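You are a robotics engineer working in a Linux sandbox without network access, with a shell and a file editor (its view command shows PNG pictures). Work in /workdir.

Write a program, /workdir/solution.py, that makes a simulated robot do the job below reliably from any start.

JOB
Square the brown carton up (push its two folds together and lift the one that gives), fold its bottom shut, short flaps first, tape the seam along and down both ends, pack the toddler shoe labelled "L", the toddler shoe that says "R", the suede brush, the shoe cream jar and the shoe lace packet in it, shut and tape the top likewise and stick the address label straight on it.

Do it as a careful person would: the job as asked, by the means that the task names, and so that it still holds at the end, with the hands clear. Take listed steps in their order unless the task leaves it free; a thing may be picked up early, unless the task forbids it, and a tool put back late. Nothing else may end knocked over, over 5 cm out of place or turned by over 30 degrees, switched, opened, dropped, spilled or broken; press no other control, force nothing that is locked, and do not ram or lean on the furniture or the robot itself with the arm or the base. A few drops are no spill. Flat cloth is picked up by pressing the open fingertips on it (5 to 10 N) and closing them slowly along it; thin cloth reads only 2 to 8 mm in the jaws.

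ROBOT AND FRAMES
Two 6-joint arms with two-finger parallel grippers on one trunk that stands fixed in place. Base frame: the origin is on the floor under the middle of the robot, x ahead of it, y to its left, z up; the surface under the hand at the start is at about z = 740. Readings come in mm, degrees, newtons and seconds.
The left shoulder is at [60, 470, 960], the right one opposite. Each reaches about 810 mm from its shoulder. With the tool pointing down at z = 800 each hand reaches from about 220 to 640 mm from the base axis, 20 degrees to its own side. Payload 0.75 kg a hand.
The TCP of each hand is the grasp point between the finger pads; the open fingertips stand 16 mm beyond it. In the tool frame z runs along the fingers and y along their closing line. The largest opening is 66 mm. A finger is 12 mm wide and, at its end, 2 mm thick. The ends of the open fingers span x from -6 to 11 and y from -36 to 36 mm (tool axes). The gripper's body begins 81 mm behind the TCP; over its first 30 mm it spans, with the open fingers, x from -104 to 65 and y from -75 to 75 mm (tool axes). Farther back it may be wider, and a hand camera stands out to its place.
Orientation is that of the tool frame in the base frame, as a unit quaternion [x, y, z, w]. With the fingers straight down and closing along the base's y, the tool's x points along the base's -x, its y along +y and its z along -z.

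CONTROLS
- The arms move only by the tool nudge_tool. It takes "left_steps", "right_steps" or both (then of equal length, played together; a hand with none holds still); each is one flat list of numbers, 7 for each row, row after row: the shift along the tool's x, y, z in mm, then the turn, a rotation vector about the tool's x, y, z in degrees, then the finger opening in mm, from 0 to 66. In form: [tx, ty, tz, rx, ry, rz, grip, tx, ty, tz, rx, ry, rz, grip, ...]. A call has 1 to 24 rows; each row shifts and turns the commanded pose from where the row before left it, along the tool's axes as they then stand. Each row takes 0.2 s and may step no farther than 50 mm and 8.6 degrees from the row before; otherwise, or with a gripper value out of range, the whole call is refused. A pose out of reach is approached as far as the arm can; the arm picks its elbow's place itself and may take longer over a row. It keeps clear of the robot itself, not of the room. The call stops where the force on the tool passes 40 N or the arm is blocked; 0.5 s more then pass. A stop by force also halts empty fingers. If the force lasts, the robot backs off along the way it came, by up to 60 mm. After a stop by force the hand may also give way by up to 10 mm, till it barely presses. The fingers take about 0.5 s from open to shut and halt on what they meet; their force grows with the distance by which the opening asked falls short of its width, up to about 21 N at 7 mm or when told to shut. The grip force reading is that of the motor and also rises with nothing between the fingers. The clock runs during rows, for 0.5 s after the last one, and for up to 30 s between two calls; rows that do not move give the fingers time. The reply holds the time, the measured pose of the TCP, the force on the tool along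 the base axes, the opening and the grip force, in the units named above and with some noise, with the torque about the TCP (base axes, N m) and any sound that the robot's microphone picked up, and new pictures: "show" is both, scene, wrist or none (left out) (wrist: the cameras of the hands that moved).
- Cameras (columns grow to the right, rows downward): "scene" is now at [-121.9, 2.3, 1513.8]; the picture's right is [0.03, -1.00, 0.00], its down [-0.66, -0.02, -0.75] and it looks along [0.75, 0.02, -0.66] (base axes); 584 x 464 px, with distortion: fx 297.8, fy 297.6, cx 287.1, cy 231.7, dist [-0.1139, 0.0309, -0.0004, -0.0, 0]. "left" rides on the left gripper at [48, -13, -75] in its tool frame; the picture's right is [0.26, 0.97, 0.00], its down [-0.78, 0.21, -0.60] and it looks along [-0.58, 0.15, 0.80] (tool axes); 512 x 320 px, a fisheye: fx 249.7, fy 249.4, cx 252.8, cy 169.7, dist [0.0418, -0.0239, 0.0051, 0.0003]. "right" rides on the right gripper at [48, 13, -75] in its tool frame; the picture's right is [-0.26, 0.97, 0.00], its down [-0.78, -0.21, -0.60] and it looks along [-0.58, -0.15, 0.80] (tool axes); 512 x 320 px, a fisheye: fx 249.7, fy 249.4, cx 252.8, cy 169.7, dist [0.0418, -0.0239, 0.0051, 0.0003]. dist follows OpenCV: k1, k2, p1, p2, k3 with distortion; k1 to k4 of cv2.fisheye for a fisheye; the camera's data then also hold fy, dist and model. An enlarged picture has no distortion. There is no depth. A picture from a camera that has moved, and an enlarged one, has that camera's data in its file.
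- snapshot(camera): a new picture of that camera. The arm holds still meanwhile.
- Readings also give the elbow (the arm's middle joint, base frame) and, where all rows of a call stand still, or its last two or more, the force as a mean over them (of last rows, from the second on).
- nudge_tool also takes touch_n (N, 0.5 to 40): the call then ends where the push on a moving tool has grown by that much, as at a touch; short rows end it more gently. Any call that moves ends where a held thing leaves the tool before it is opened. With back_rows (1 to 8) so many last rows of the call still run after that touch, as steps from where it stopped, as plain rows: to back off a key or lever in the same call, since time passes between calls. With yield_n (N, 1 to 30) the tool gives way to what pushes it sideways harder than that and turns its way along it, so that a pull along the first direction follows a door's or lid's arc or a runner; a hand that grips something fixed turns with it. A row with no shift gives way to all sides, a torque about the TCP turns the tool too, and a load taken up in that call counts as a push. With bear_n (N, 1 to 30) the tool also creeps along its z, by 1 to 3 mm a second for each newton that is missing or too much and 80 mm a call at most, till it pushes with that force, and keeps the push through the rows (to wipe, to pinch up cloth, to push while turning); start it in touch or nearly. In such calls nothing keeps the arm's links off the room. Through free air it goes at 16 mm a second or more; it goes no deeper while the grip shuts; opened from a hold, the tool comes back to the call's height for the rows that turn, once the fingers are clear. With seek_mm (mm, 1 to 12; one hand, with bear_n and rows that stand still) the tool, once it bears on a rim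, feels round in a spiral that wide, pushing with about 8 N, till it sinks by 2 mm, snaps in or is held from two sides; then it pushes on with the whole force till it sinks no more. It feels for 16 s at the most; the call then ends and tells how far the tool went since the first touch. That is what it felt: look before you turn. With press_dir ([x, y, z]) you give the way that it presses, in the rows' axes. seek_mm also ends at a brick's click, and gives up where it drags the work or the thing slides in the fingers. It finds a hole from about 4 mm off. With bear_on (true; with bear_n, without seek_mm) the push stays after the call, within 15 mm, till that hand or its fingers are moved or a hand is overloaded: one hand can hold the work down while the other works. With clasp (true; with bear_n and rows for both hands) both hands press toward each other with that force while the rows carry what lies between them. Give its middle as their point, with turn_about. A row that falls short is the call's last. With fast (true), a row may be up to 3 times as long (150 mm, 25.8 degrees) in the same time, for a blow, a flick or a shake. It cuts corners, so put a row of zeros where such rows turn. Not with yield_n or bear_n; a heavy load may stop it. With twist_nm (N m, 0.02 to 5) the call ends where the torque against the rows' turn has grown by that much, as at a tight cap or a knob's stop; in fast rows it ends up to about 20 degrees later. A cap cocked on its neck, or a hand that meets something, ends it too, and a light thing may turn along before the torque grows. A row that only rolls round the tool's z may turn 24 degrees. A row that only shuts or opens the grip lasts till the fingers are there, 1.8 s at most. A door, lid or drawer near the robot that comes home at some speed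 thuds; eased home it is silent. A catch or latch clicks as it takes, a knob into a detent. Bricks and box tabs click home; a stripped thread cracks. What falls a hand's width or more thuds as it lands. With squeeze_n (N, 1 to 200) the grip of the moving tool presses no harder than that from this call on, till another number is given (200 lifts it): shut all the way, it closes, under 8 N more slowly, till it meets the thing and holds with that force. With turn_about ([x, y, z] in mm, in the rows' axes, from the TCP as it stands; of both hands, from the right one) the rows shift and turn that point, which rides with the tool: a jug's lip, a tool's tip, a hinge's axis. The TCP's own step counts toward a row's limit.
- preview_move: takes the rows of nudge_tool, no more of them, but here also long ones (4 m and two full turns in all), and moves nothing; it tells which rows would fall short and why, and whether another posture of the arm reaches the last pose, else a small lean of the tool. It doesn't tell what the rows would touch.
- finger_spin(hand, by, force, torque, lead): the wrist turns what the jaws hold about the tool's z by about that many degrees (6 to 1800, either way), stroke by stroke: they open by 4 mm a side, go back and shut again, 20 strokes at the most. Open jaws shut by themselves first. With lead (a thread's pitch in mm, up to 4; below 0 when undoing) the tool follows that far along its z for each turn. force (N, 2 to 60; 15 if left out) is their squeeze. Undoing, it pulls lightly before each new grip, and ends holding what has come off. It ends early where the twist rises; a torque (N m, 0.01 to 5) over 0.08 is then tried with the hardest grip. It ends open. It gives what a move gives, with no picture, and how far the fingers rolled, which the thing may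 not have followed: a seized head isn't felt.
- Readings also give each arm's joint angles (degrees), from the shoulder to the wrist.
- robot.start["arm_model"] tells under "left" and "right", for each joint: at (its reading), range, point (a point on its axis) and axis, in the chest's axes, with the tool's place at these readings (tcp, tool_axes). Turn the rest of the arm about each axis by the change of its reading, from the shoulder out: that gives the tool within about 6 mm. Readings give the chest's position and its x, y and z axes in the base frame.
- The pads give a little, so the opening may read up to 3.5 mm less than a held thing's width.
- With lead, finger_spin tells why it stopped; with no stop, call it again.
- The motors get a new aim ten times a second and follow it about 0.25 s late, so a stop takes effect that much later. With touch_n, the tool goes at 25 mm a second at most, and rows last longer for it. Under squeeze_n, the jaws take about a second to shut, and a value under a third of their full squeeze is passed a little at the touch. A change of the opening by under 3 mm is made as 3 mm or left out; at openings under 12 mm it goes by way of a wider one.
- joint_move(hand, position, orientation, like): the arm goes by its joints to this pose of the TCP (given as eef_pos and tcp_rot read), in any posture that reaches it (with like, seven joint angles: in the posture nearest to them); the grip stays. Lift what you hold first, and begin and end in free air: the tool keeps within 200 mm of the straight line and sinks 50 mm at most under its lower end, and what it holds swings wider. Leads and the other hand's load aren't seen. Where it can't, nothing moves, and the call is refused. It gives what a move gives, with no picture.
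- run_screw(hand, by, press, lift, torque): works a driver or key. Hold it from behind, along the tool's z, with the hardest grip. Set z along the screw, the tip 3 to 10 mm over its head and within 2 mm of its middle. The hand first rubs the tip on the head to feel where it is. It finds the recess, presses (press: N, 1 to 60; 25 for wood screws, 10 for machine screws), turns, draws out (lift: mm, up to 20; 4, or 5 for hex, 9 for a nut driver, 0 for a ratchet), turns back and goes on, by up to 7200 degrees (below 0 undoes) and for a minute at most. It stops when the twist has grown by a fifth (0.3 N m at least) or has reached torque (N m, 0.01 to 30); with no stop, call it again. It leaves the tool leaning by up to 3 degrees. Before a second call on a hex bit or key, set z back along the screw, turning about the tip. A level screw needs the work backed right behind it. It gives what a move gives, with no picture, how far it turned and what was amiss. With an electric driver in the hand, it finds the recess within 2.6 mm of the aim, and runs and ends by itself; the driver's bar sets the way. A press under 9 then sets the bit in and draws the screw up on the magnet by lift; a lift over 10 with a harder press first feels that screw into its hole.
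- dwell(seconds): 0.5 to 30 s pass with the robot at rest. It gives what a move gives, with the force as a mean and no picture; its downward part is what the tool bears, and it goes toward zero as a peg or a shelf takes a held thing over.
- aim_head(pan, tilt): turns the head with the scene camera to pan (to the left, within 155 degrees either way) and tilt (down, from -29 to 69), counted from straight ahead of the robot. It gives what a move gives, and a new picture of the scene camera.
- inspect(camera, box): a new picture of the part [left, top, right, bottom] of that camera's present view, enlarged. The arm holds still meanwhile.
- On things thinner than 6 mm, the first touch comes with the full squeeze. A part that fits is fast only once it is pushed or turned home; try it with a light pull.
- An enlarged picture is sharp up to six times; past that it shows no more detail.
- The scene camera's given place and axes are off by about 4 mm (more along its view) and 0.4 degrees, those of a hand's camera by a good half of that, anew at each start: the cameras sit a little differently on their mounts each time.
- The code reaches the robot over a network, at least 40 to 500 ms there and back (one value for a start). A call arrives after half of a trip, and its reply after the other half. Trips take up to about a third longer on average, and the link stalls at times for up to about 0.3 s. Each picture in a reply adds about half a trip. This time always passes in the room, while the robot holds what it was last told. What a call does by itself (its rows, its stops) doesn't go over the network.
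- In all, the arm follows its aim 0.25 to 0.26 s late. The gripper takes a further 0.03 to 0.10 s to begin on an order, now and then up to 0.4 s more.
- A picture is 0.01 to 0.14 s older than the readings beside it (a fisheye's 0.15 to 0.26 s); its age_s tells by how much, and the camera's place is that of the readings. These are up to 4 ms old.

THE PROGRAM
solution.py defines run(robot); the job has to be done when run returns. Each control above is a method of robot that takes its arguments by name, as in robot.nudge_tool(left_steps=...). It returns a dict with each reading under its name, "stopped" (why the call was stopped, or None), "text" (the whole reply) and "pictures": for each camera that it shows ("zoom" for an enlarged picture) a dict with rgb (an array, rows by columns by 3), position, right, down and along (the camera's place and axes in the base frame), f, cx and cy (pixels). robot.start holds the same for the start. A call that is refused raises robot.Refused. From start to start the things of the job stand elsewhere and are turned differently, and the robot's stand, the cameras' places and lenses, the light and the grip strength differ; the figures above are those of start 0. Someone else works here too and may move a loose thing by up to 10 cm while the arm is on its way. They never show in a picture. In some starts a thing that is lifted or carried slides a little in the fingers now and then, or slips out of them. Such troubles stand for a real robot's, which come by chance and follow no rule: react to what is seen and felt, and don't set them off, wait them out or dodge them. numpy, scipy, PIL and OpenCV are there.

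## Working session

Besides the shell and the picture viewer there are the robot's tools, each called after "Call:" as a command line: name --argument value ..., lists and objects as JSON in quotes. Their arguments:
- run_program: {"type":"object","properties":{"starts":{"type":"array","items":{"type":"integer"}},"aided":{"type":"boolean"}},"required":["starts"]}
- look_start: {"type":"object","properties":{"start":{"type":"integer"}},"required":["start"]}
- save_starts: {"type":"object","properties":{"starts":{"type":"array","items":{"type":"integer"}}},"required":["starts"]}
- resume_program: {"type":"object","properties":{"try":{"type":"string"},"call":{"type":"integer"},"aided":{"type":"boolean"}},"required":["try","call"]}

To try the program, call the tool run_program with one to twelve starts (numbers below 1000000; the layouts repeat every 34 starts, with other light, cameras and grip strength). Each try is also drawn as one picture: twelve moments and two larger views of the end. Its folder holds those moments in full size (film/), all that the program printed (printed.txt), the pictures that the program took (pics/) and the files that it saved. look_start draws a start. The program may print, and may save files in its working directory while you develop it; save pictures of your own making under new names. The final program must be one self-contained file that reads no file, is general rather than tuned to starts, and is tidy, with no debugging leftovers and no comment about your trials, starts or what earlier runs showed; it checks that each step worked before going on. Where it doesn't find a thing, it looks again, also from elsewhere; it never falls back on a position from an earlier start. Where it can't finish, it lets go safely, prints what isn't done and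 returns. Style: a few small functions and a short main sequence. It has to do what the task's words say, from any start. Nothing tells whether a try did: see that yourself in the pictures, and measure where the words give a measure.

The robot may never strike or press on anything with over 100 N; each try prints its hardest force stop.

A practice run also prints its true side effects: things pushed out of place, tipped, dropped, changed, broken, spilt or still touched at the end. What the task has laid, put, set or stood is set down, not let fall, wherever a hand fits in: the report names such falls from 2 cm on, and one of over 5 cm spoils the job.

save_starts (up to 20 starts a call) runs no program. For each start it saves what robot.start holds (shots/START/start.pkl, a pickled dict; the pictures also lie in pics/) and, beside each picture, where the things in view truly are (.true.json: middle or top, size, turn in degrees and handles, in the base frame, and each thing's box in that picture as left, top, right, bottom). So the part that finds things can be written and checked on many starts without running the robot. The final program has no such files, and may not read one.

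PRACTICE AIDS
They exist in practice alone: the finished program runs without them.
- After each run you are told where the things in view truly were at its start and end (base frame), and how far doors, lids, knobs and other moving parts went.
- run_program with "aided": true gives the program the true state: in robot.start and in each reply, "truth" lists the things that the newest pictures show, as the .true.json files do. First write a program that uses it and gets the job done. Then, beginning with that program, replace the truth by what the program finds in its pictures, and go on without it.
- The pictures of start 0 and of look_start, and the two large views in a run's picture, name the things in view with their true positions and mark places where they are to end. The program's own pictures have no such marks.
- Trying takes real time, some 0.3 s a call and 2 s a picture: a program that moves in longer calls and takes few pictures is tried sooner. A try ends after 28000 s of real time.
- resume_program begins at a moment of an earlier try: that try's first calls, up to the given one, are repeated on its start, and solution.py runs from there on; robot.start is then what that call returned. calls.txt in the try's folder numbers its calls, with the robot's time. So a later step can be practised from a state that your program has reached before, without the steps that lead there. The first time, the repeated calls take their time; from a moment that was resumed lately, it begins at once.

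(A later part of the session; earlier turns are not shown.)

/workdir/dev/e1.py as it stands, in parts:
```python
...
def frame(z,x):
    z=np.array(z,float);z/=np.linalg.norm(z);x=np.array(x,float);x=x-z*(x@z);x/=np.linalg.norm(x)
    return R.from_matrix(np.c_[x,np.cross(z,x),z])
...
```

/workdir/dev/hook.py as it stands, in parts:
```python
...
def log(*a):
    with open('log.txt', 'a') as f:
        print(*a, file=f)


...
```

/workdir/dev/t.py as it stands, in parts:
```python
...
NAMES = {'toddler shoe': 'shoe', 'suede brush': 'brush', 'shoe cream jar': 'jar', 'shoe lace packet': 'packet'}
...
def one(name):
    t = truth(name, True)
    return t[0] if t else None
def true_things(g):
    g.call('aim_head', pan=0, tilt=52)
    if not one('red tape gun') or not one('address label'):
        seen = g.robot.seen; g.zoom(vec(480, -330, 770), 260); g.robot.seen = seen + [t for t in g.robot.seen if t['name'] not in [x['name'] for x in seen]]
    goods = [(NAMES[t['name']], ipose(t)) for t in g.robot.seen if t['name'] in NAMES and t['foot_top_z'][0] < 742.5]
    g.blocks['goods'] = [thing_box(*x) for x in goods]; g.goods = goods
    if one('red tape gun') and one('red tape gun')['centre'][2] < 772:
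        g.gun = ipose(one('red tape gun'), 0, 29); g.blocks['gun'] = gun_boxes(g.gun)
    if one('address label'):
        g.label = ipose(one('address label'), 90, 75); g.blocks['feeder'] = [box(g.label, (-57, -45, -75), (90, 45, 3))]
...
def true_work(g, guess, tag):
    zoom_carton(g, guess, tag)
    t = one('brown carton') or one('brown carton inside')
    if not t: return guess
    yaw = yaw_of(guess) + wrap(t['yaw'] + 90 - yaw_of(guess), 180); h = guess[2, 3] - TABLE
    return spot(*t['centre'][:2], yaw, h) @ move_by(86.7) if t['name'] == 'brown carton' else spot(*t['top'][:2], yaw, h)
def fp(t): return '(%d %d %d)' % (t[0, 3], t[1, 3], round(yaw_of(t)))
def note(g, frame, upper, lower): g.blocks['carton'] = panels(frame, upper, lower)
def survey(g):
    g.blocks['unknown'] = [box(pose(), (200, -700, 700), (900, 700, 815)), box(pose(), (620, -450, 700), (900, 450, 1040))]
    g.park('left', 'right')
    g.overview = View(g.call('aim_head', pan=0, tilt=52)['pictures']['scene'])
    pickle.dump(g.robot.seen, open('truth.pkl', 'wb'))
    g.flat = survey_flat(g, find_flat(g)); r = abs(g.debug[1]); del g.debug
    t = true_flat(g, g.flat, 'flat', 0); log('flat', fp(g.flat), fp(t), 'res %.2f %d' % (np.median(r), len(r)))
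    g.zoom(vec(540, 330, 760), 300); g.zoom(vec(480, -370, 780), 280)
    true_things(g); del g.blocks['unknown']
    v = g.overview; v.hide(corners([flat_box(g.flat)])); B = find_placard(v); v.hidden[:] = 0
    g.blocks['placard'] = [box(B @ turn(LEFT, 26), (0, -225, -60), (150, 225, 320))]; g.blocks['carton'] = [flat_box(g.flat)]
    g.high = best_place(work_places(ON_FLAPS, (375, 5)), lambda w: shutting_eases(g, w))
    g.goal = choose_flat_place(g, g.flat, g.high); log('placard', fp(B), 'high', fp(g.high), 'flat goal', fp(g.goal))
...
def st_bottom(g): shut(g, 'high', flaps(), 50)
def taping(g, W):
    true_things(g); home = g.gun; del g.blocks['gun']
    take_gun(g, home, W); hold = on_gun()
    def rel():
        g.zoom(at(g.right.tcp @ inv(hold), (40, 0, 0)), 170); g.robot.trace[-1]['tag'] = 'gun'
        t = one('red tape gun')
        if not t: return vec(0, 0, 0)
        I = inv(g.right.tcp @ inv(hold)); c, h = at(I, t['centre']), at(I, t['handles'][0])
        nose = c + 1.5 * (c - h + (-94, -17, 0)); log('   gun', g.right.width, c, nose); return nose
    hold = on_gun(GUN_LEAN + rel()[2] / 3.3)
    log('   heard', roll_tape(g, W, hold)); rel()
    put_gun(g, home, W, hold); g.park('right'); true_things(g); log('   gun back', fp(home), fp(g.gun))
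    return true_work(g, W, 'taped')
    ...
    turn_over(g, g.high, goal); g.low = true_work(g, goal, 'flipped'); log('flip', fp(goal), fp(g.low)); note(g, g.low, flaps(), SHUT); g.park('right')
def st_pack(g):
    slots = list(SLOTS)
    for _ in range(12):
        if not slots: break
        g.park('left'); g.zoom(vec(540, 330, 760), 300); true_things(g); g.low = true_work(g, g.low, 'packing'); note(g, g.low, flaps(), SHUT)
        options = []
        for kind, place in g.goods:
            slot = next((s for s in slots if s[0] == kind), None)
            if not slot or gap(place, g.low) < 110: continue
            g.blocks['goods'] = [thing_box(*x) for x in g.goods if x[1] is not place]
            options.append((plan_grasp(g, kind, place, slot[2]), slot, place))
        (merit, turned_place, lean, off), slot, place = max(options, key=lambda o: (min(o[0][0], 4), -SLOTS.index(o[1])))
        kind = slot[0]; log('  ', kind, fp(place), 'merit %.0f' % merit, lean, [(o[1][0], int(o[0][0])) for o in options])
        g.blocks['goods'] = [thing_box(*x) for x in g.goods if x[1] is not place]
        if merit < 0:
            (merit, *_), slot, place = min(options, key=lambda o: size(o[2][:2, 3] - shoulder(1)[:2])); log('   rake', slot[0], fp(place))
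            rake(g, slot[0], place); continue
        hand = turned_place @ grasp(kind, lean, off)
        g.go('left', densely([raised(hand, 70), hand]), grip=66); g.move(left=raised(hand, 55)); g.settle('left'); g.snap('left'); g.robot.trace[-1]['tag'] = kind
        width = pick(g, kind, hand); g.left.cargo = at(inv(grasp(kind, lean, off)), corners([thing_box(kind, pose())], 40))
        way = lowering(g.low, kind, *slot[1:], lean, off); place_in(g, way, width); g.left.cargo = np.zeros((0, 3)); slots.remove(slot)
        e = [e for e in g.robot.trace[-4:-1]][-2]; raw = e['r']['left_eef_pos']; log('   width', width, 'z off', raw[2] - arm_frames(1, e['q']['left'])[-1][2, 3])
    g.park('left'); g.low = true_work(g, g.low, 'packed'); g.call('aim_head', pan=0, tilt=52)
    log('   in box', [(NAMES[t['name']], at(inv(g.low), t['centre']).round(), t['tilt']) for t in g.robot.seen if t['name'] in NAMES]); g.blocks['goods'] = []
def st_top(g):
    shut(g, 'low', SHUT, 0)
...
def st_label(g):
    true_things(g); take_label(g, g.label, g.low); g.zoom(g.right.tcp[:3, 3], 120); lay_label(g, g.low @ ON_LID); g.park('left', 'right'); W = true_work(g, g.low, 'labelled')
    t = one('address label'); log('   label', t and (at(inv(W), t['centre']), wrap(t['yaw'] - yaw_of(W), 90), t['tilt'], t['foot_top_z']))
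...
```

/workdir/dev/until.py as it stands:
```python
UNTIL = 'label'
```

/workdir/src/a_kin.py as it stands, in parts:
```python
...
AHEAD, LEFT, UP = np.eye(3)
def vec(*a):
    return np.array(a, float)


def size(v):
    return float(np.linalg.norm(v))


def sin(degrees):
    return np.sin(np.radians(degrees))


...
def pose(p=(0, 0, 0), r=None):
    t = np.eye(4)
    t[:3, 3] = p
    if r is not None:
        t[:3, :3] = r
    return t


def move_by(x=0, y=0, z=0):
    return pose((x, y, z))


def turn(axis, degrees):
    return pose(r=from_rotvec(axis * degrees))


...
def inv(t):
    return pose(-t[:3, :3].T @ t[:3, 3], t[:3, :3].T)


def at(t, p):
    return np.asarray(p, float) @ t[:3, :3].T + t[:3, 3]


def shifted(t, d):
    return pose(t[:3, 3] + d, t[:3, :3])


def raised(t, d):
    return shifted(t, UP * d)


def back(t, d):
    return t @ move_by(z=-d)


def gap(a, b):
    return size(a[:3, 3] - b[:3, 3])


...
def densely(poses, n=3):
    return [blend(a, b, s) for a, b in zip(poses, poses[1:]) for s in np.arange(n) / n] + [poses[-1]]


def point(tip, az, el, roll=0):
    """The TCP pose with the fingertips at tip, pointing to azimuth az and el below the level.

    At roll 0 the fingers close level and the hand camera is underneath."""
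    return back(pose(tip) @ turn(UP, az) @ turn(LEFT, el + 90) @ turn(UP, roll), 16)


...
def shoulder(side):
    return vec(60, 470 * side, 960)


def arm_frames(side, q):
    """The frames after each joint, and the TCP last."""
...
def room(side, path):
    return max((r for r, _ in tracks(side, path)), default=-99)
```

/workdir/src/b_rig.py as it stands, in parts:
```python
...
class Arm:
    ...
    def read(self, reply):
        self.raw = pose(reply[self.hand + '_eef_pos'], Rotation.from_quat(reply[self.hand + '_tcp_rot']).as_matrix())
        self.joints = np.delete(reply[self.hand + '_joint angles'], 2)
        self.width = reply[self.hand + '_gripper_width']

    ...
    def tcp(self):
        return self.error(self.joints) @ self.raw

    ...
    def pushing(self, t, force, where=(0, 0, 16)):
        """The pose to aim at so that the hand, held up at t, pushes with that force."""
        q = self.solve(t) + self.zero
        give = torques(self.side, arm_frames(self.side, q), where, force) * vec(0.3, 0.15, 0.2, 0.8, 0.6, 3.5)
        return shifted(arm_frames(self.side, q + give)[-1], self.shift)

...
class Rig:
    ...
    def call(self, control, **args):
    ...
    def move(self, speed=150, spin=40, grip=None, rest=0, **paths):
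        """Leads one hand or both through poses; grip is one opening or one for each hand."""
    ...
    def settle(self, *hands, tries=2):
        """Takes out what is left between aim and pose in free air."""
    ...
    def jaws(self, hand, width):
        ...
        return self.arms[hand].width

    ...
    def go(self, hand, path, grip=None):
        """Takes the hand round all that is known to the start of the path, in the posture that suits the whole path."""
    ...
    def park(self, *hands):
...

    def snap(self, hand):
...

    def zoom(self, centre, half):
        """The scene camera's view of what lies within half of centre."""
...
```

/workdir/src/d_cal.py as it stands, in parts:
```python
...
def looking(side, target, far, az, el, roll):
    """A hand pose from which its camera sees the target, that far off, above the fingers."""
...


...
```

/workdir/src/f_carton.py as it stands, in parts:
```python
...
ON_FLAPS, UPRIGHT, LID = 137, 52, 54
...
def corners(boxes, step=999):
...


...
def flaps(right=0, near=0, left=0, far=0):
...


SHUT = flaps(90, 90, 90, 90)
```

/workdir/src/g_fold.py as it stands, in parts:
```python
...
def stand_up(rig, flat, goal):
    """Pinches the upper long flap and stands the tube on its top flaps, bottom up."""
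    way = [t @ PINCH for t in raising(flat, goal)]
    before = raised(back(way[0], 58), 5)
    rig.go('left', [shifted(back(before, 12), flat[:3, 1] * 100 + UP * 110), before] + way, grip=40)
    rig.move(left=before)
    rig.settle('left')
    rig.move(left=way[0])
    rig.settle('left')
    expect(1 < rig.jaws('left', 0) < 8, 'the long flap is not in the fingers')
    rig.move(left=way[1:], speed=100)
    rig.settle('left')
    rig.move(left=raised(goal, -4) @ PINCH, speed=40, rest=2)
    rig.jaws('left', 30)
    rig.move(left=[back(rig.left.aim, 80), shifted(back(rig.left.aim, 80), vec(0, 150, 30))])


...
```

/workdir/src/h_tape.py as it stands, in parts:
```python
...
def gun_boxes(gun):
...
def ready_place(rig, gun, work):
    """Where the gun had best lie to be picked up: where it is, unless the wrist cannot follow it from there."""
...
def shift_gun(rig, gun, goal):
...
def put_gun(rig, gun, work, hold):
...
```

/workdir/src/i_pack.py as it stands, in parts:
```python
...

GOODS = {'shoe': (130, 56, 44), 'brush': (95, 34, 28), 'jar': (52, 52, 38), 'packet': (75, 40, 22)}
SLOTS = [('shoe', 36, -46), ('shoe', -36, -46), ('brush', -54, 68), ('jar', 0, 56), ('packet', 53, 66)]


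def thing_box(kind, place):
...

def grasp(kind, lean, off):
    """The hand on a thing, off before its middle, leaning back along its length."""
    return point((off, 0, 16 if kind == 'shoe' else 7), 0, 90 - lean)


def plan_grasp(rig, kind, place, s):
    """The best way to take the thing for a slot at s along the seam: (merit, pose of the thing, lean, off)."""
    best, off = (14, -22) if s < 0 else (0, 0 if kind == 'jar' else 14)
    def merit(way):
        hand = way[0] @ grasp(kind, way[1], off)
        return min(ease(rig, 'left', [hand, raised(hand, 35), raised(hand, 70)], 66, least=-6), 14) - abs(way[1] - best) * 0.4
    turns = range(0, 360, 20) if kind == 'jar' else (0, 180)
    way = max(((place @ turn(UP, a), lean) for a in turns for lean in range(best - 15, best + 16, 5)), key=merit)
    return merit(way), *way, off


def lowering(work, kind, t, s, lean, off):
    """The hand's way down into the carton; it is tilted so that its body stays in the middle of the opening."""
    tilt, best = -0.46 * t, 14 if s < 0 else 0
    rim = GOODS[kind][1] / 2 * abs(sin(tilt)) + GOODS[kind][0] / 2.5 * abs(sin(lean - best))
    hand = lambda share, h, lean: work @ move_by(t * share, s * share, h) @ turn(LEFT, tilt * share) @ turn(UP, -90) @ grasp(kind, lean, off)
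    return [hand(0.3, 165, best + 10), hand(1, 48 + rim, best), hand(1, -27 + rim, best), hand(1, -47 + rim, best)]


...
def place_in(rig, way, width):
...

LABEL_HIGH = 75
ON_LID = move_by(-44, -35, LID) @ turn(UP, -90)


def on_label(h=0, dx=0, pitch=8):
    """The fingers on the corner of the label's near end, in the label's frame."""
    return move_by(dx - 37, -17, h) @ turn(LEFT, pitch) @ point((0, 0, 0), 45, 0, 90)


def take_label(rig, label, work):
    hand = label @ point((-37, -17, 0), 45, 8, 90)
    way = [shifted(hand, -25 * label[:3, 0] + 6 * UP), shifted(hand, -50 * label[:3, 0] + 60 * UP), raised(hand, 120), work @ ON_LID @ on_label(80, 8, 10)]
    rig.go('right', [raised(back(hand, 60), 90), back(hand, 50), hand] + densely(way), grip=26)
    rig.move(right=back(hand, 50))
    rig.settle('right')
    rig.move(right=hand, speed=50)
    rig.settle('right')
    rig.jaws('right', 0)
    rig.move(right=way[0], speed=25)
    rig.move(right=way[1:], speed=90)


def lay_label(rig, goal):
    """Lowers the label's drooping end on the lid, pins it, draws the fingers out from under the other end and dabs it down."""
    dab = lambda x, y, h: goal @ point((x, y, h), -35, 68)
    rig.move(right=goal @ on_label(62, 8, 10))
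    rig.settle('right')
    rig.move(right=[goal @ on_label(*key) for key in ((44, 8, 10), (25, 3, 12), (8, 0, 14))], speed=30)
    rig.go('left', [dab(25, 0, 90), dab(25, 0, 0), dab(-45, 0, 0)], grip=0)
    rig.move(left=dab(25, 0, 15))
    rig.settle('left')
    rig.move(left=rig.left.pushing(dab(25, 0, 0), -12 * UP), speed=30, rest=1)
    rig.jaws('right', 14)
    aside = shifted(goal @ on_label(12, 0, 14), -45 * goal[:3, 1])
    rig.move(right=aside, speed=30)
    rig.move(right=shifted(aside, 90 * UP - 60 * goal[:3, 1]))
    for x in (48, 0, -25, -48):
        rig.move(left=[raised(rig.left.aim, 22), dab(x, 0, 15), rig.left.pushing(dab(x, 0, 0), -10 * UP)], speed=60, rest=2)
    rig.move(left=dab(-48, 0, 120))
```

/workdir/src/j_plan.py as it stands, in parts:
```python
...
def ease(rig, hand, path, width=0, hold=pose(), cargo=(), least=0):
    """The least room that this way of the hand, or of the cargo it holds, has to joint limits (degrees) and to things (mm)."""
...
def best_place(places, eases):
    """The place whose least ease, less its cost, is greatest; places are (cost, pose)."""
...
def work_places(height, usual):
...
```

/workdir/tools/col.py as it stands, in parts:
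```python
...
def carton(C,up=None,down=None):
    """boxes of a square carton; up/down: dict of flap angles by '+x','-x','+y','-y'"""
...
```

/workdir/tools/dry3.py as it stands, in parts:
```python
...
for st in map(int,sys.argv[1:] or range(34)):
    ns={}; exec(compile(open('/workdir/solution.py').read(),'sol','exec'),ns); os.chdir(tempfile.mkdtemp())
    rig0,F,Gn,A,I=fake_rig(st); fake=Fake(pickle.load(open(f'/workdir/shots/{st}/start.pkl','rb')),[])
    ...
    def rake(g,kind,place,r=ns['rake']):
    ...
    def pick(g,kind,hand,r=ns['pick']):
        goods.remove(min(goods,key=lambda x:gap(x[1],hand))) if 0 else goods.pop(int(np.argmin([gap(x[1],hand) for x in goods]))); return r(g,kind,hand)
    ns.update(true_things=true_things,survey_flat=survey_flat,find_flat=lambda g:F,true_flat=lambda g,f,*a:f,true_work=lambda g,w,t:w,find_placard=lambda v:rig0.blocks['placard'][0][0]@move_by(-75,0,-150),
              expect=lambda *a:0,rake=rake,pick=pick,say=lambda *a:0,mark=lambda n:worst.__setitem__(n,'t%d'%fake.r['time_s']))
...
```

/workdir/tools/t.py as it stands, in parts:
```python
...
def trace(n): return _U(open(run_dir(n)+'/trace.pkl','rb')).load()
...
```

View /workdir/v/a.png

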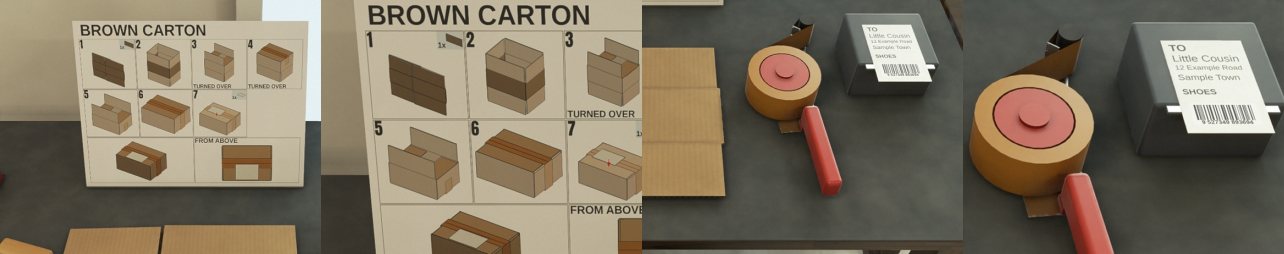

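```bash
cd /workdir && python3 - <<'E'
p='src/i_pack.py'; s=open(p).read()
s=s.replace("""SLOTS = [('shoe', 36, -46), ('shoe', -36, -46), ('brush', -54, 68), ('jar', 0, 56), ('packet', 53, 66)]
""","")
s=s.replace("GOODS = {'shoe': (130, 56, 44), 'brush': (95, 34, 28), 'jar': (52, 52, 38), 'packet': (75, 40, 22)}","GOODS = {'shoe': (130, 56, 44), 'brush': (95, 34, 28), 'packet': (75, 40, 22), 'jar': (52, 52, 38)}")
s=s.replace('''def grasp(kind, lean, off):
    """The hand on a thing, off before its middle, leaning back along its length."""
    return point((off, 0, 16 if kind == 'shoe' else 7), 0, 90 - lean)


def plan_grasp(rig, kind, place, s):
    """The best way to take the thing for a slot at s along the seam: (merit, pose of the thing, lean, off)."""
    best, off = (14, -22) if s < 0 else (0, 0 if kind == 'jar' else 14)
    def merit(way):
        hand = way[0] @ grasp(kind, way[1], off)
        return min(ease(rig, 'left', [hand, raised(hand, 35), raised(hand, 70)], 66, least=-6), 14) - abs(way[1] - best) * 0.4
    turns = range(0, 360, 20) if kind == 'jar' else (0, 180)
    way = max(((place @ turn(UP, a), lean) for a in turns for lean in range(best - 15, best + 16, 5)), key=merit)
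    return merit(way), *way, off


def lowering(work, kind, t, s, lean, off):
    """The hand's way down into the carton; it is tilted so that its body stays in the middle of the opening."""
    tilt, best = -0.46 * t, 14 if s < 0 else 0
    rim = GOODS[kind][1] / 2 * abs(sin(tilt)) + GOODS[kind][0] / 2.5 * abs(sin(lean - best))
    hand = lambda share, h, lean: work @ move_by(t * share, s * share, h) @ turn(LEFT, tilt * share) @ turn(UP, -90) @ grasp(kind, lean, off)
    return [hand(0.3, 165, best + 10), hand(1, 48 + rim, best), hand(1, -27 + rim, best), hand(1, -47 + rim, best)]
''','''def grasp(kind, lean=0):
    """The hand on a thing, leaning back along its length by that much more than it will in the carton."""
    tip, el = {'shoe': ((-22, 0, 16), 76), 'jar': ((0, 0, 7), 90)}.get(kind, ((14, 0, 7), 90))
    return point(tip, 0, el - lean)


def plan_grasp(rig, kind, place):
    """The best way to take the thing: (merit, its pose as the hand takes it, lean)."""
    def merit(way):
        hand = way[0] @ grasp(kind, way[1])
        return min(ease(rig, 'left', [hand, raised(hand, 35), raised(hand, 70)], 66, least=-6), 14) - abs(way[1]) * 0.4
    turns = range(0, 360, 20) if kind == 'jar' else (0, 180)
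    way = max(((place @ turn(UP, a), lean) for a in turns for lean in range(-15, 16, 5)), key=merit)
    return merit(way), *way


def slot(kind, packed):
    """The shoes lie side by side at the far end; the small things fill the near end from its sides to its middle."""
    if kind == 'shoe':
        return 36 - 72 * packed.count('shoe'), -46
    widths = [GOODS[k][1] for k in packed + [kind] if k != 'shoe']
    across = (widths[-1] / 2 - 72, 72 - widths[-1] / 2, (widths[0] - widths[min(1, len(widths) - 1)]) / 2)[len(widths) - 1]
    return across, 54 if kind == 'jar' else 67


def lowering(work, kind, t, s, lean):
    """The hand's way down into the carton; it is tilted so that its body stays in the middle of the opening."""
    tilt = -0.46 * t
    rim = GOODS[kind][1] / 2 * abs(sin(tilt)) + GOODS[kind][0] / 2.5 * abs(sin(lean))
    hand = lambda share, h, lean: work @ move_by(t * share, s * share, h) @ turn(LEFT, tilt * share) @ turn(UP, -90) @ grasp(kind, lean)
    return [hand(0.3, 165, 10), hand(1, 48 + rim, 0), hand(1, -27 + rim, 0), hand(1, -47 + rim, 0)]
''')
s=s[:s.index("LABEL_HIGH")]+'''LABEL_HIGH = 75


def on_label(h=0, dx=0, pitch=8):
    """The fingers on the corner of the label's near end, in the label's frame."""
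    return move_by(dx - 37, -17, h) @ turn(LEFT, pitch) @ point((0, 0, 0), 55, 0, 90)


def label_place(rig, work):
    """On the right long flap and along the seam, as near its middle as the hand has room."""
    places = [(-s / 6, work @ move_by(-42, s, LID) @ turn(UP, -90)) for s in range(0, -49, -8)]
    return best_place(places, lambda goal: [ease(rig, 'right', [goal @ on_label(8, 0, 14)], 14)])


def take_label(rig, label, goal):
    hand = label @ point((-37, -17, 0), 55, 8, 90)
    way = [shifted(hand, -25 * label[:3, 0] + 6 * UP), shifted(hand, -50 * label[:3, 0] + 60 * UP), raised(hand, 120), goal @ on_label(80, 8, 10)]
    rig.go('right', [raised(back(hand, 60), 90), back(hand, 50), hand] + densely(way), grip=26)
    rig.move(right=back(hand, 50))
    rig.settle('right')
    rig.move(right=hand, speed=50)
    rig.settle('right')
    rig.jaws('right', 0)
    rig.move(right=way[0], speed=25)
    rig.move(right=way[1:], speed=90)


def lay_label(rig, goal):
    """Lowers the label's drooping end on the lid, pins it, draws the fingers out from under the other end and smooths it down."""
    dab = lambda x, y=0, h=0: goal @ point((x, y, h), -60, 52)
    press = lambda *spots: [rig.left.pushing(dab(*xy), -8 * UP) for xy in spots]
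    rig.move(right=goal @ on_label(62, 8, 10))
    rig.settle('right')
    rig.move(right=[goal @ on_label(*key) for key in ((44, 8, 10), (25, 3, 12), (8, 0, 14))], speed=30)
    rig.go('left', [dab(25, 0, 90), dab(25), dab(50, -20), dab(-50)], grip=0)
    rig.move(left=dab(25, 0, 15))
    rig.settle('left')
    rig.move(left=press((25, 0)), speed=30, rest=1)
    rig.jaws('right', 14)
    aside = shifted(goal @ on_label(12, 0, 14), -45 * goal[:3, 1])
    rig.move(right=aside, speed=30)
    rig.move(right=shifted(aside, 90 * UP - 60 * goal[:3, 1]))
    rig.move(left=press((48, 0), (0, 0), (-48, 0), (-48, 22), (48, 22), (48, -22), (-48, -22)), speed=60)
    rig.move(left=dab(-48, 0, 120))
'''
open(p,'w').write(s)

p='src/g_fold.py'; s=open(p).read()
s=s.replace('''    before = raised(back(way[0], 58), 5)
    rig.go(''','''    before = raised(back(way[0], 58), 5)
    rig.park('right')
    rig.go(''')
open(p,'w').write(s)

p='dev/t.py'; s=open(p).read()
a=s.index("def true_things(g):"); b=s.index("    goods = [(NAMES")
s=s[:a]+'''def true_things(g):
    g.call('aim_head', pan=0, tilt=52)
    for name, place in (('red tape gun', getattr(g, 'gun', None)), ('address label', getattr(g, 'label', None))):
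        if not one(name):
            seen = g.robot.seen; g.zoom(vec(520, -300, 770) if place is None else place[:3, 3], 200); g.robot.seen = seen + [t for t in g.robot.seen if t['name'] not in [x['name'] for x in seen]]
'''+s[b:]
s=s.replace("""    true_things(g); home = g.gun; del g.blocks['gun']
    take_gun""","""    true_things(g); del g.blocks['gun']; home = ready_place(g, g.gun, W)
    if home is not g.gun:
        g.blocks['gun'] = gun_boxes(g.gun); old = g.gun; shift_gun(g, g.gun, home); g.park('right'); true_things(g); log('   shifted', fp(old), fp(home), fp(g.gun)); home = g.gun; del g.blocks['gun']
    take_gun""")
s=s.replace("""    put_gun(g, home, W, hold); g.park('right');""","""    put_gun(g, home, W, hold); g.park('right'); g.go('left', [looking(1, at(W, (0, -120, 30)), 170, 0, 60, 0)]) if 0 else 0; far_look(g, W);""")
s=s.replace("def taping(g, W):","""def far_look(g, W):
    try:
        g.go('right', [W @ point((-60, -185, 60), 20, 55)]); g.snap('right'); g.robot.trace[-1].update(tag='far wall', guess=W, rig=rig_state(g))
    except Trouble as e: log('   far look', e)
    g.park('right')
def rig_state(g): return (g.head_mount, {h: (a.zero, a.shift, a.mount, a.joints, a.width) for h, a in g.arms.items()})
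def taping(g, W):""")
s=s.replace("g.robot.trace[-1]['tag'] = 'gun'","g.robot.trace[-1].update(tag='gun', guess=g.right.tcp @ inv(hold), rig=rig_state(g))")
a=s.index("def st_pack(g):"); b=s.index("def st_top(g):")
s=s[:a]+'''def st_pack(g):
    packed = []
    for _ in range(12):
        if len(packed) == 5: break
        g.park('left'); g.zoom(vec(540, 330, 760), 300); g.robot.trace[-1].update(tag='goods', rig=rig_state(g)); true_things(g); g.low = true_work(g, g.low, 'packing'); note(g, g.low, flaps(), SHUT)
        options = []
        for kind, place in g.goods:
            if gap(place, g.low) < 110: continue
            g.blocks['goods'] = [thing_box(*x) for x in g.goods if x[1] is not place]
            options.append((plan_grasp(g, kind, place), kind, place))
        (merit, turned_place, lean), kind, place = max(options, key=lambda o: (min(o[0][0], 4), -list(GOODS).index(o[1])))
        log('  ', kind, fp(place), 'merit %.0f' % merit, lean, [(o[1], int(o[0][0])) for o in options])
        g.blocks['goods'] = [thing_box(*x) for x in g.goods if x[1] is not place]
        if merit < 0:
            (merit, *_), kind, place = min(options, key=lambda o: size(o[2][:2, 3] - shoulder(1)[:2])); log('   rake', kind, fp(place))
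            rake(g, kind, place); continue
        hand = turned_place @ grasp(kind, lean)
        g.go('left', densely([raised(hand, 70), hand]), grip=66); g.move(left=raised(hand, 55)); g.settle('left'); g.snap('left'); g.robot.trace[-1].update(tag=kind, guess=turned_place, rig=rig_state(g))
        width = pick(g, kind, hand); g.left.cargo = at(inv(grasp(kind, lean)), corners([thing_box(kind, pose())], 40))
        way = lowering(g.low, kind, *slot(kind, packed), lean); place_in(g, way, width); g.left.cargo = np.zeros((0, 3)); packed.append(kind)
        e = [e for e in g.robot.trace[-4:-1]][-2]; raw = e['r']['left_eef_pos']; log('   width', width, 'z off %.0f' % (raw[2] - arm_frames(1, e['q']['left'])[-1][2, 3]))
    g.park('left'); g.low = true_work(g, g.low, 'packed'); g.call('aim_head', pan=0, tilt=52)
    log('   in box', [(NAMES[t['name']], *at(inv(g.low), t['centre']).round().astype(int).tolist(), t['tilt']) for t in g.robot.seen if t['name'] in NAMES]); g.blocks['goods'] = []
'''+s[b:]
s=s.replace("""    true_things(g); take_label(g, g.label, g.low); g.zoom(g.right.tcp[:3, 3], 120); lay_label(g, g.low @ ON_LID);""","""    true_things(g); goal = label_place(g, g.low); log('   goal', at(inv(g.low), goal[:3, 3])); take_label(g, g.label, goal); g.zoom(g.right.tcp[:3, 3], 120); g.robot.trace[-1].update(tag='held label', guess=g.right.tcp, rig=rig_state(g)); lay_label(g, goal);""")
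s=s.replace("g.high = best_place(work_places(ON_FLAPS, (375, 5))","g.high = best_place(work_places(ON_FLAPS, (375, -10))")
open(p,'w').write(s)
p='tools/dry3.py'; s=open(p).read()
s=s.replace("find_placard=lambda v:rig0.blocks['placard'][0][0]@move_by(-75,0,-150)","find_placard=lambda v:rig0.blocks['placard'][0][0]@move_by(-75,0,-150),far_look=lambda *a:0")
s=s.replace("    ns.update(","""    def shift_gun(g,a,b,r=ns['shift_gun']):
        global Gn
        r(g,a,b); Gn=raised(b,-29)
    ns.update(shift_gun=shift_gun,""")
open(p,'w').write(s)
E
python3 tools/mk.py t.py,until.py && time python3 tools/dry3.py 12 2>&1 | tail -50
```

```text
12
t36
flat (441 100 0) (441 100 0) res 1.00 3
placard (741 15 0) high (375 -10 62) flat goal (430 90 -5)
slid (430 90 -5) (430 90 -5)
FAIL Trouble('the folds do not give') [('dev_main', 1588), ('st_square', 1515), ('lift_fold', 873)]

real	0m1.855s
user	0m1.824s
sys	0m0.148s
```

```bash
cd /workdir && sed -i "s|exec(compile(open('/workdir/solution.py').read(),'sol','exec'),ns)|exec(compile(open('/workdir/solution.py').read().replace('if apart() > flat_span','if 0 and flat_span'),'sol','exec'),ns)|" tools/dry3.py && time python3 tools/dry3.py 12 2>&1 | tail -50
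```

```text
12
fold_right_long/l/q3:-2
fold_right_long/r/arm:-3
fold_right_long/l/arm:-9
put_gun/r/q3:-2
pick/l/q3:0
place_in/l/q3:0
lay_label/r/stand:-2
t729
flat (441 100 0) (441 100 0) res 1.00 3
placard (741 15 0) high (375 -10 62) flat goal (430 90 -5)
slid (430 90 -5) (430 90 -5)
   heard ['/0.0', '/0.0', '/0.0', '/0.0', '/0.0', '/0.0', '/0.0', '/0.0', '/0.0', '/0.0', ' /0.0', '/0.0', '/0.0', '/0.0', '/0.0', '/0.0', '/0.0', '/0.0', '/0.0']
   gun back (455 -298 5) (455 -298 5)
flip (375 -10 62) (375 -10 62)
   shoe (371 385 0) merit 12 -5 [('shoe', 11), ('shoe', 5), ('brush', 14), ('jar', 14), ('packet', 8)]
   width 0.0 z off 0
   shoe (669 396 -71) merit 6 5 [('shoe', 5), ('brush', 14), ('jar', 14), ('packet', 8)]
   width 0.0 z off 1
   brush (504 267 -34) merit 14 0 [('brush', 14), ('jar', 14), ('packet', 8)]
   width 0.0 z off 1
   packet (606 263 -88) merit 9 -5 [('jar', 14), ('packet', 8)]
   width 0.0 z off 0
   jar (558 453 -73) merit 14 0 [('jar', 14)]
   width 0.0 z off 1
   in box []
   heard ['/0.0', '/0.0', '/0.0', '/0.0', '/0.0', '/0.0', '/0.0', '/0.0', '/0.0', '/0.0', ' /0.0', '/0.0', '/0.0', '/0.0', '/0.0', '/0.0', '/0.0', '/0.0', '/0.0']
   gun back (455 -298 5) (455 -298 5)
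   goal [-42. -40.  54.]
   label None

real	0m8.266s
user	0m8.308s
sys	0m0.160s
```

Call:
run_program --starts '[27,6,17,29]' --aided true

```text
start 27: the program ran to its end; ended at 401 s after 179 calls; force stops 1, the hardest at 56 N; side effects: pc gun is still touched; pc carton back is still touched; picture: runs/076_start27/film.png
truly, at the start (base frame, mm): brown carton middle [290.0, 147.0, 742.0], turned -79.0 degrees; toddler shoe middle [334.0, 442.0, 762.0], turned 8.0 degrees; brown carton inside top [246.0, 138.0, 828.0], turned -79.0 degrees; toddler shoe middle [390.0, 352.0, 762.0], turned 10.0 degrees; suede brush middle [433.0, 541.0, 754.0], turned -50.0 degrees; shoe cream jar middle [569.0, 262.0, 759.0], turned 17.0 degrees; shoe lace packet middle [618.0, 419.0, 751.0], turned 128.0 degrees; address label middle [556.0, -433.0, 815.0], turned -81.0 degrees; brown carton back wall middle [323.0, -20.0, 752.0], turned to 178.0 degrees (shut 90.0, open 0.0); brown carton back top flap middle [415.0, -2.0, 752.0], turned to 0.0 degrees (shut 90.0, open 0.0); brown carton back bottom flap middle [231.0, -38.0, 752.0], turned to 0.0 degrees (shut 90.0, open 0.0); brown carton front top flap middle [382.0, 165.0, 742.0], turned to 0.0 degrees (shut 90.0, open 0.0); brown carton left wall middle [283.0, 181.0, 749.0], turned to 2.0 degrees (shut 90.0, open 0.0); brown carton left top flap middle [371.0, 199.0, 749.0], turned to 0.0 degrees (shut 90.0, open 0.0); brown carton front bottom flap middle [198.0, 129.0, 742.0], turned to 0.0 degrees (shut 90.0, open 0.0); red tape gun middle [418.0, -230.0, 769.0], turned 12.0 degrees
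truly, at the end (base frame, mm): brown carton middle [362.0, -122.0, 742.0], turned 46.0 degrees; toddler shoe middle [334.0, 442.0, 762.0], turned 8.0 degrees; brown carton inside top [395.0, -153.0, 828.0], turned 46.0 degrees; toddler shoe middle [390.0, 352.0, 762.0], turned 10.0 degrees; suede brush middle [433.0, 541.0, 754.0], turned -50.0 degrees; shoe cream jar middle [569.0, 262.0, 759.0], turned 17.0 degrees; shoe lace packet middle [618.0, 419.0, 751.0], turned 128.0 degrees; address label middle [556.0, -433.0, 815.0], turned -81.0 degrees; brown carton left bottom flap middle [344.0, -209.0, 827.0], turned to 89.9 degrees (shut 90.0, open 0.0); red tape gun middle [431.0, -226.0, 846.0], turned 10.0 degrees; brown carton back bottom flap middle [403.0, -152.0, 872.0], turned to 90.2 degrees (shut 90.0, open 0.0); brown carton front bottom flap middle [399.0, -157.0, 785.0], turned to 90.2 degrees (shut 90.0, open 0.0); brown carton left wall middle [281.0, -208.0, 829.0], turned to 87.7 degrees (shut 90.0, open 0.0); brown carton back wall middle [367.0, -117.0, 915.0], turned to 92.3 degrees (shut 90.0, open 0.0); brown carton right bottom flap middle [453.0, -95.0, 830.0], turned to 89.9 degrees (shut 90.0, open 0.0); brown carton left top flap middle [215.0, -146.0, 829.0], turned to 0.0 degrees (shut 90.0, open 0.0)
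truly, parts that move: brown carton back wall turns from 90 (shut) to 0 (open) degrees: 178 at the start, 88.3 to 178 on the way, 92.3 at the end; brown carton back top flap turns from 90 (shut) to 0 (open) degrees: 0 at the start, 0 to 3.5 on the way, 1.2 at the end; brown carton back bottom flap turns from 90 (shut) to 0 (open) degrees: 0 at the start, -2.6 to 90.3 on the way, 90.2 at the end; brown carton front top flap turns from 90 (shut) to 0 (open) degrees: 0 at the start, -3.5 to 4.2 on the way, 0.6 at the end; brown carton left wall turns from 90 (shut) to 0 (open) degrees: 2 at the start, 2 to 91.7 on the way, 87.7 at the end; brown carton left top flap turns from 90 (shut) to 0 (open) degrees: 0 at the start, 0 to 0 on the way, 0 at the end; brown carton front bottom flap turns from 90 (shut) to 0 (open) degrees: 0 at the start, -1.9 to 90.3 on the way, 90.2 at the end; brown carton left bottom flap turns from 90 (shut) to 0 (open) degrees: 0 at the start, 0 to 119.2 on the way, 89.9 at the end

start 6: the program ran to its end; ended at 266 s after 147 calls; force stops 0; side effects: pc carton front bottom is still touched; pc carton back bottom is still touched; picture: runs/076_start6/film.png
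truly, at the start (base frame, mm): brown carton middle [395.0, 34.0, 742.0], turned -105.0 degrees; toddler shoe middle [336.0, 232.0, 762.0], turned -6.0 degrees; brown carton inside top [352.0, 46.0, 828.0], turned -105.0 degrees; toddler shoe middle [511.0, 263.0, 762.0], turned 8.0 degrees; suede brush middle [564.0, 72.0, 754.0], turned 70.0 degrees; shoe cream jar middle [409.0, 382.0, 759.0], turned -106.0 degrees; shoe lace packet middle [690.0, 264.0, 751.0], turned 150.0 degrees; address label middle [557.0, -560.0, 815.0], turned -104.0 degrees; brown carton back bottom flap middle [261.0, -106.0, 752.0], turned to 0.0 degrees (shut 90.0, open 0.0); brown carton left bottom flap middle [317.0, 91.0, 749.0], turned to 0.0 degrees (shut 90.0, open 0.0); brown carton left wall middle [404.0, 68.0, 749.0], turned to 2.0 degrees (shut 90.0, open 0.0); brown carton back wall middle [352.0, -130.0, 752.0], turned to 178.0 degrees (shut 90.0, open 0.0); brown carton front bottom flap middle [304.0, 58.0, 742.0], turned to 0.0 degrees (shut 90.0, open 0.0); brown carton left top flap middle [491.0, 45.0, 749.0], turned to 0.0 degrees (shut 90.0, open 0.0); brown carton back top flap middle [442.0, -154.0, 752.0], turned to 0.0 degrees (shut 90.0, open 0.0); brown carton front top flap middle [486.0, 11.0, 742.0], turned to 0.0 degrees (shut 90.0, open 0.0)
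truly, at the end (base frame, mm): brown carton middle [317.0, -82.0, 876.0], turned -33.0 degrees; toddler shoe middle [336.0, 232.0, 762.0], turned -6.0 degrees; brown carton inside top [364.0, -9.0, 921.0], turned -33.0 degrees; toddler shoe middle [511.0, 263.0, 762.0], turned 8.0 degrees; shoe cream jar middle [409.0, 382.0, 759.0], turned -106.0 degrees; address label middle [557.0, -560.0, 815.0], turned -104.0 degrees; brown carton left bottom flap middle [300.0, 30.0, 923.0], turned to 90.0 degrees (shut 90.0, open 0.0); brown carton front bottom flap middle [341.0, -46.0, 927.0], turned to 90.3 degrees (shut 90.0, open 0.0); brown carton back bottom flap middle [393.0, 24.0, 927.0], turned to 90.3 degrees (shut 90.0, open 0.0); brown carton left wall middle [265.0, 55.0, 876.0], turned to 87.7 degrees (shut 90.0, open 0.0); red tape gun middle [462.0, -298.0, 769.0], turned -8.0 degrees; brown carton right bottom flap middle [434.0, -53.0, 923.0], turned to 90.0 degrees (shut 90.0, open 0.0); brown carton back wall middle [417.0, 60.0, 876.0], turned to 92.3 degrees (shut 90.0, open 0.0); brown carton left top flap middle [265.0, 55.0, 786.0], turned to 0.0 degrees (shut 90.0, open 0.0); brown carton front top flap middle [318.0, -82.0, 783.0], turned to 1.0 degrees (shut 90.0, open 0.0); brown carton right wall middle [469.0, -77.0, 876.0], turned to 87.7 degrees (shut 90.0, open 0.0)
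truly, parts that move: brown carton back bottom flap turns from 90 (shut) to 0 (open) degrees: 0 at the start, -2.5 to 90.3 on the way, 90.3 at the end; brown carton left bottom flap turns from 90 (shut) to 0 (open) degrees: 0 at the start, 0 to 119.2 on the way, 90 at the end; brown carton left wall turns from 90 (shut) to 0 (open) degrees: 2 at the start, 2 to 96.3 on the way, 87.7 at the end; brown carton back wall turns from 90 (shut) to 0 (open) degrees: 178 at the start, 83.7 to 178 on the way, 92.3 at the end; brown carton front bottom flap turns from 90 (shut) to 0 (open) degrees: 0 at the start, -2 to 90.3 on the way, 90.3 at the end; brown carton left top flap turns from 90 (shut) to 0 (open) degrees: 0 at the start, 0 to 0 on the way, 0 at the end; brown carton back top flap turns from 90 (shut) to 0 (open) degrees: 0 at the start, 0 to 3.8 on the way, 3.8 at the end; brown carton front top flap turns from 90 (shut) to 0 (open) degrees: 0 at the start, -2.8 to 3.5 on the way, 1 at the end

start 17: the program ran to its end; ended at 241 s after 133 calls; force stops 0; side effects: pc carton front bottom is still touched; pc carton back bottom is still touched; picture: runs/076_start17/film.png
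truly, at the start (base frame, mm): brown carton middle [487.0, 167.0, 742.0], turned -83.0 degrees; toddler shoe middle [471.0, 487.0, 762.0], turned -13.0 degrees; brown carton inside top [442.0, 162.0, 828.0], turned -83.0 degrees; toddler shoe middle [789.0, 499.0, 762.0], turned -165.0 degrees; suede brush middle [712.0, 225.0, 754.0], turned -114.0 degrees; shoe cream jar middle [647.0, 489.0, 759.0], turned 27.0 degrees; shoe lace packet middle [510.0, 348.0, 751.0], turned -4.0 degrees; address label middle [565.0, -377.0, 815.0], turned -82.0 degrees; brown carton back bottom flap middle [415.0, -13.0, 752.0], turned to 0.0 degrees (shut 90.0, open 0.0); brown carton back wall middle [508.0, -1.0, 752.0], turned to 178.0 degrees (shut 90.0, open 0.0); brown carton front bottom flap middle [393.0, 155.0, 742.0], turned to 0.0 degrees (shut 90.0, open 0.0); brown carton left bottom flap middle [393.0, 191.0, 749.0], turned to 0.0 degrees (shut 90.0, open 0.0); brown carton back top flap middle [601.0, 11.0, 752.0], turned to 0.0 degrees (shut 90.0, open 0.0); brown carton left wall middle [482.0, 202.0, 749.0], turned to 2.0 degrees (shut 90.0, open 0.0); red tape gun middle [587.0, -212.0, 769.0], turned -2.0 degrees; brown carton left top flap middle [571.0, 213.0, 749.0], turned to 0.0 degrees (shut 90.0, open 0.0)
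truly, at the end (base frame, mm): brown carton middle [331.0, -91.0, 876.0], turned -26.0 degrees; toddler shoe middle [471.0, 487.0, 762.0], turned -13.0 degrees; brown carton inside top [369.0, -12.0, 921.0], turned -26.0 degrees; toddler shoe middle [789.0, 499.0, 762.0], turned -165.0 degrees; suede brush middle [712.0, 225.0, 754.0], turned -114.0 degrees; shoe cream jar middle [647.0, 489.0, 759.0], turned 27.0 degrees; shoe lace packet middle [510.0, 348.0, 751.0], turned -4.0 degrees; address label middle [565.0, -377.0, 815.0], turned -82.0 degrees; brown carton left bottom flap middle [300.0, 19.0, 923.0], turned to 90.0 degrees (shut 90.0, open 0.0); brown carton front bottom flap middle [350.0, -52.0, 927.0], turned to 90.2 degrees (shut 90.0, open 0.0); brown carton back bottom flap middle [394.0, 24.0, 927.0], turned to 89.9 degrees (shut 90.0, open 0.0); brown carton left wall middle [262.0, 39.0, 876.0], turned to 87.7 degrees (shut 90.0, open 0.0); brown carton right bottom flap middle [443.0, -47.0, 923.0], turned to 90.0 degrees (shut 90.0, open 0.0); brown carton back wall middle [412.0, 63.0, 876.0], turned to 92.3 degrees (shut 90.0, open 0.0); brown carton left top flap middle [262.0, 39.0, 786.0], turned to 0.0 degrees (shut 90.0, open 0.0); brown carton front top flap middle [331.0, -91.0, 783.0], turned to 0.1 degrees (shut 90.0, open 0.0)
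truly, parts that move: brown carton back bottom flap turns from 90 (shut) to 0 (open) degrees: 0 at the start, -2.5 to 89.9 on the way, 89.9 at the end; brown carton back wall turns from 90 (shut) to 0 (open) degrees: 178 at the start, 88.5 to 178 on the way, 92.3 at the end; brown carton front bottom flap turns from 90 (shut) to 0 (open) degrees: 0 at the start, -1.9 to 90.3 on the way, 90.2 at the end; brown carton left bottom flap turns from 90 (shut) to 0 (open) degrees: 0 at the start, 0 to 116.5 on the way, 90 at the end; brown carton back top flap turns from 90 (shut) to 0 (open) degrees: 0 at the start, 0 to 2 on the way, 2 at the end; brown carton left wall turns from 90 (shut) to 0 (open) degrees: 2 at the start, 2 to 91.6 on the way, 87.7 at the end; brown carton left top flap turns from 90 (shut) to 0 (open) degrees: 0 at the start, 0 to 0 on the way, 0 at the end; brown carton front top flap turns from 90 (shut) to 0 (open) degrees: 0 at the start, -2.5 to 7.9 on the way, 0.1 at the end

start 29: the program ran to its end; ended at 143 s after 85 calls; force stops 0; side effects: none; picture: runs/076_start29/film.png
truly, at the start (base frame, mm): toddler shoe middle [348.0, 482.0, 762.0], turned -11.0 degrees; brown carton inside top [380.0, 196.0, 828.0], turned -85.0 degrees; toddler shoe middle [586.0, 264.0, 762.0], turned 94.0 degrees; suede brush middle [485.0, 428.0, 754.0], turned 140.0 degrees; shoe cream jar middle [406.0, 583.0, 759.0], turned 140.0 degrees; shoe lace packet middle [600.0, 451.0, 751.0], turned 154.0 degrees; address label middle [394.0, -378.0, 815.0], turned -116.0 degrees; brown carton back bottom flap middle [347.0, 23.0, 752.0], turned to 0.0 degrees (shut 90.0, open 0.0); brown carton back wall middle [440.0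, 31.0, 752.0], turned to 178.0 degrees (shut 90.0, open 0.0); brown carton front bottom flap middle [331.0, 192.0, 742.0], turned to 0.0 degrees (shut 90.0, open 0.0); brown carton left bottom flap middle [332.0, 227.0, 749.0], turned to 0.0 degrees (shut 90.0, open 0.0); brown carton back top flap middle [534.0, 40.0, 752.0], turned to 0.0 degrees (shut 90.0, open 0.0); brown carton left wall middle [421.0, 235.0, 749.0], turned to 2.0 degrees (shut 90.0, open 0.0); red tape gun middle [456.0, -154.0, 769.0], turned -1.0 degrees; brown carton left top flap middle [511.0, 244.0, 749.0], turned to 0.0 degrees (shut 90.0, open 0.0); brown carton front top flap middle [518.0, 209.0, 742.0], turned to 0.0 degrees (shut 90.0, open 0.0)
truly, at the end (base frame, mm): brown carton middle [409.0, 204.0, 742.0], turned -91.0 degrees; toddler shoe middle [348.0, 482.0, 762.0], turned -11.0 degrees; brown carton inside top [366.0, 205.0, 829.0], turned -91.0 degrees; suede brush middle [485.0, 428.0, 754.0], turned 140.0 degrees; shoe cream jar middle [406.0, 583.0, 759.0], turned 140.0 degrees; shoe lace packet middle [600.0, 451.0, 751.0], turned 154.0 degrees; address label middle [394.0, -378.0, 815.0], turned -116.0 degrees; brown carton left bottom flap middle [337.0, 289.0, 827.0], turned to 50.5 degrees (shut 90.0, open 0.0); brown carton left wall middle [412.0, 321.0, 829.0], turned to 86.4 degrees (shut 90.0, open 0.0); brown carton back bottom flap middle [317.0, 195.0, 917.0], turned to -0.8 degrees (shut 90.0, open 0.0); brown carton back wall middle [411.0, 194.0, 915.0], turned to 93.6 degrees (shut 90.0, open 0.0); brown carton left top flap middle [502.0, 319.0, 828.0], turned to 0.0 degrees (shut 90.0, open 0.0); brown carton back top flap middle [504.0, 192.0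, 915.0], turned to 0.0 degrees (shut 90.0, open 0.0); brown carton front bottom flap middle [316.0, 206.0, 742.0], turned to -0.9 degrees (shut 90.0, open 0.0); brown carton right bottom flap middle [333.0, 111.0, 831.0], turned to 48.6 degrees (shut 90.0, open 0.0); label feeder middle [418.0, -389.0, 777.0], turned -116.0 degrees
truly, parts that move: brown carton back bottom flap turns from 90 (shut) to 0 (open) degrees: 0 at the start, -0.8 to 0 on the way, -0.8 at the end; brown carton back wall turns from 90 (shut) to 0 (open) degrees: 178 at the start, 88.4 to 178 on the way, 93.6 at the end; brown carton front bottom flap turns from 90 (shut) to 0 (open) degrees: 0 at the start, -0.9 to 0.1 on the way, -0.9 at the end; brown carton left bottom flap turns from 90 (shut) to 0 (open) degrees: 0 at the start, 0 to 94.2 on the way, 50.5 at the end; brown carton back top flap turns from 90 (shut) to 0 (open) degrees: 0 at the start, 0 to 0 on the way, 0 at the end; brown carton left wall turns from 90 (shut) to 0 (open) degrees: 2 at the start, 2 to 91.6 on the way, 86.4 at the end; brown carton left top flap turns from 90 (shut) to 0 (open) degrees: 0 at the start, 0 to 0 on the way, 0 at the end; brown carton front top flap turns from 90 (shut) to 0 (open) degrees: 0 at the start, 0 to 0 on the way, 0 at the end
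```

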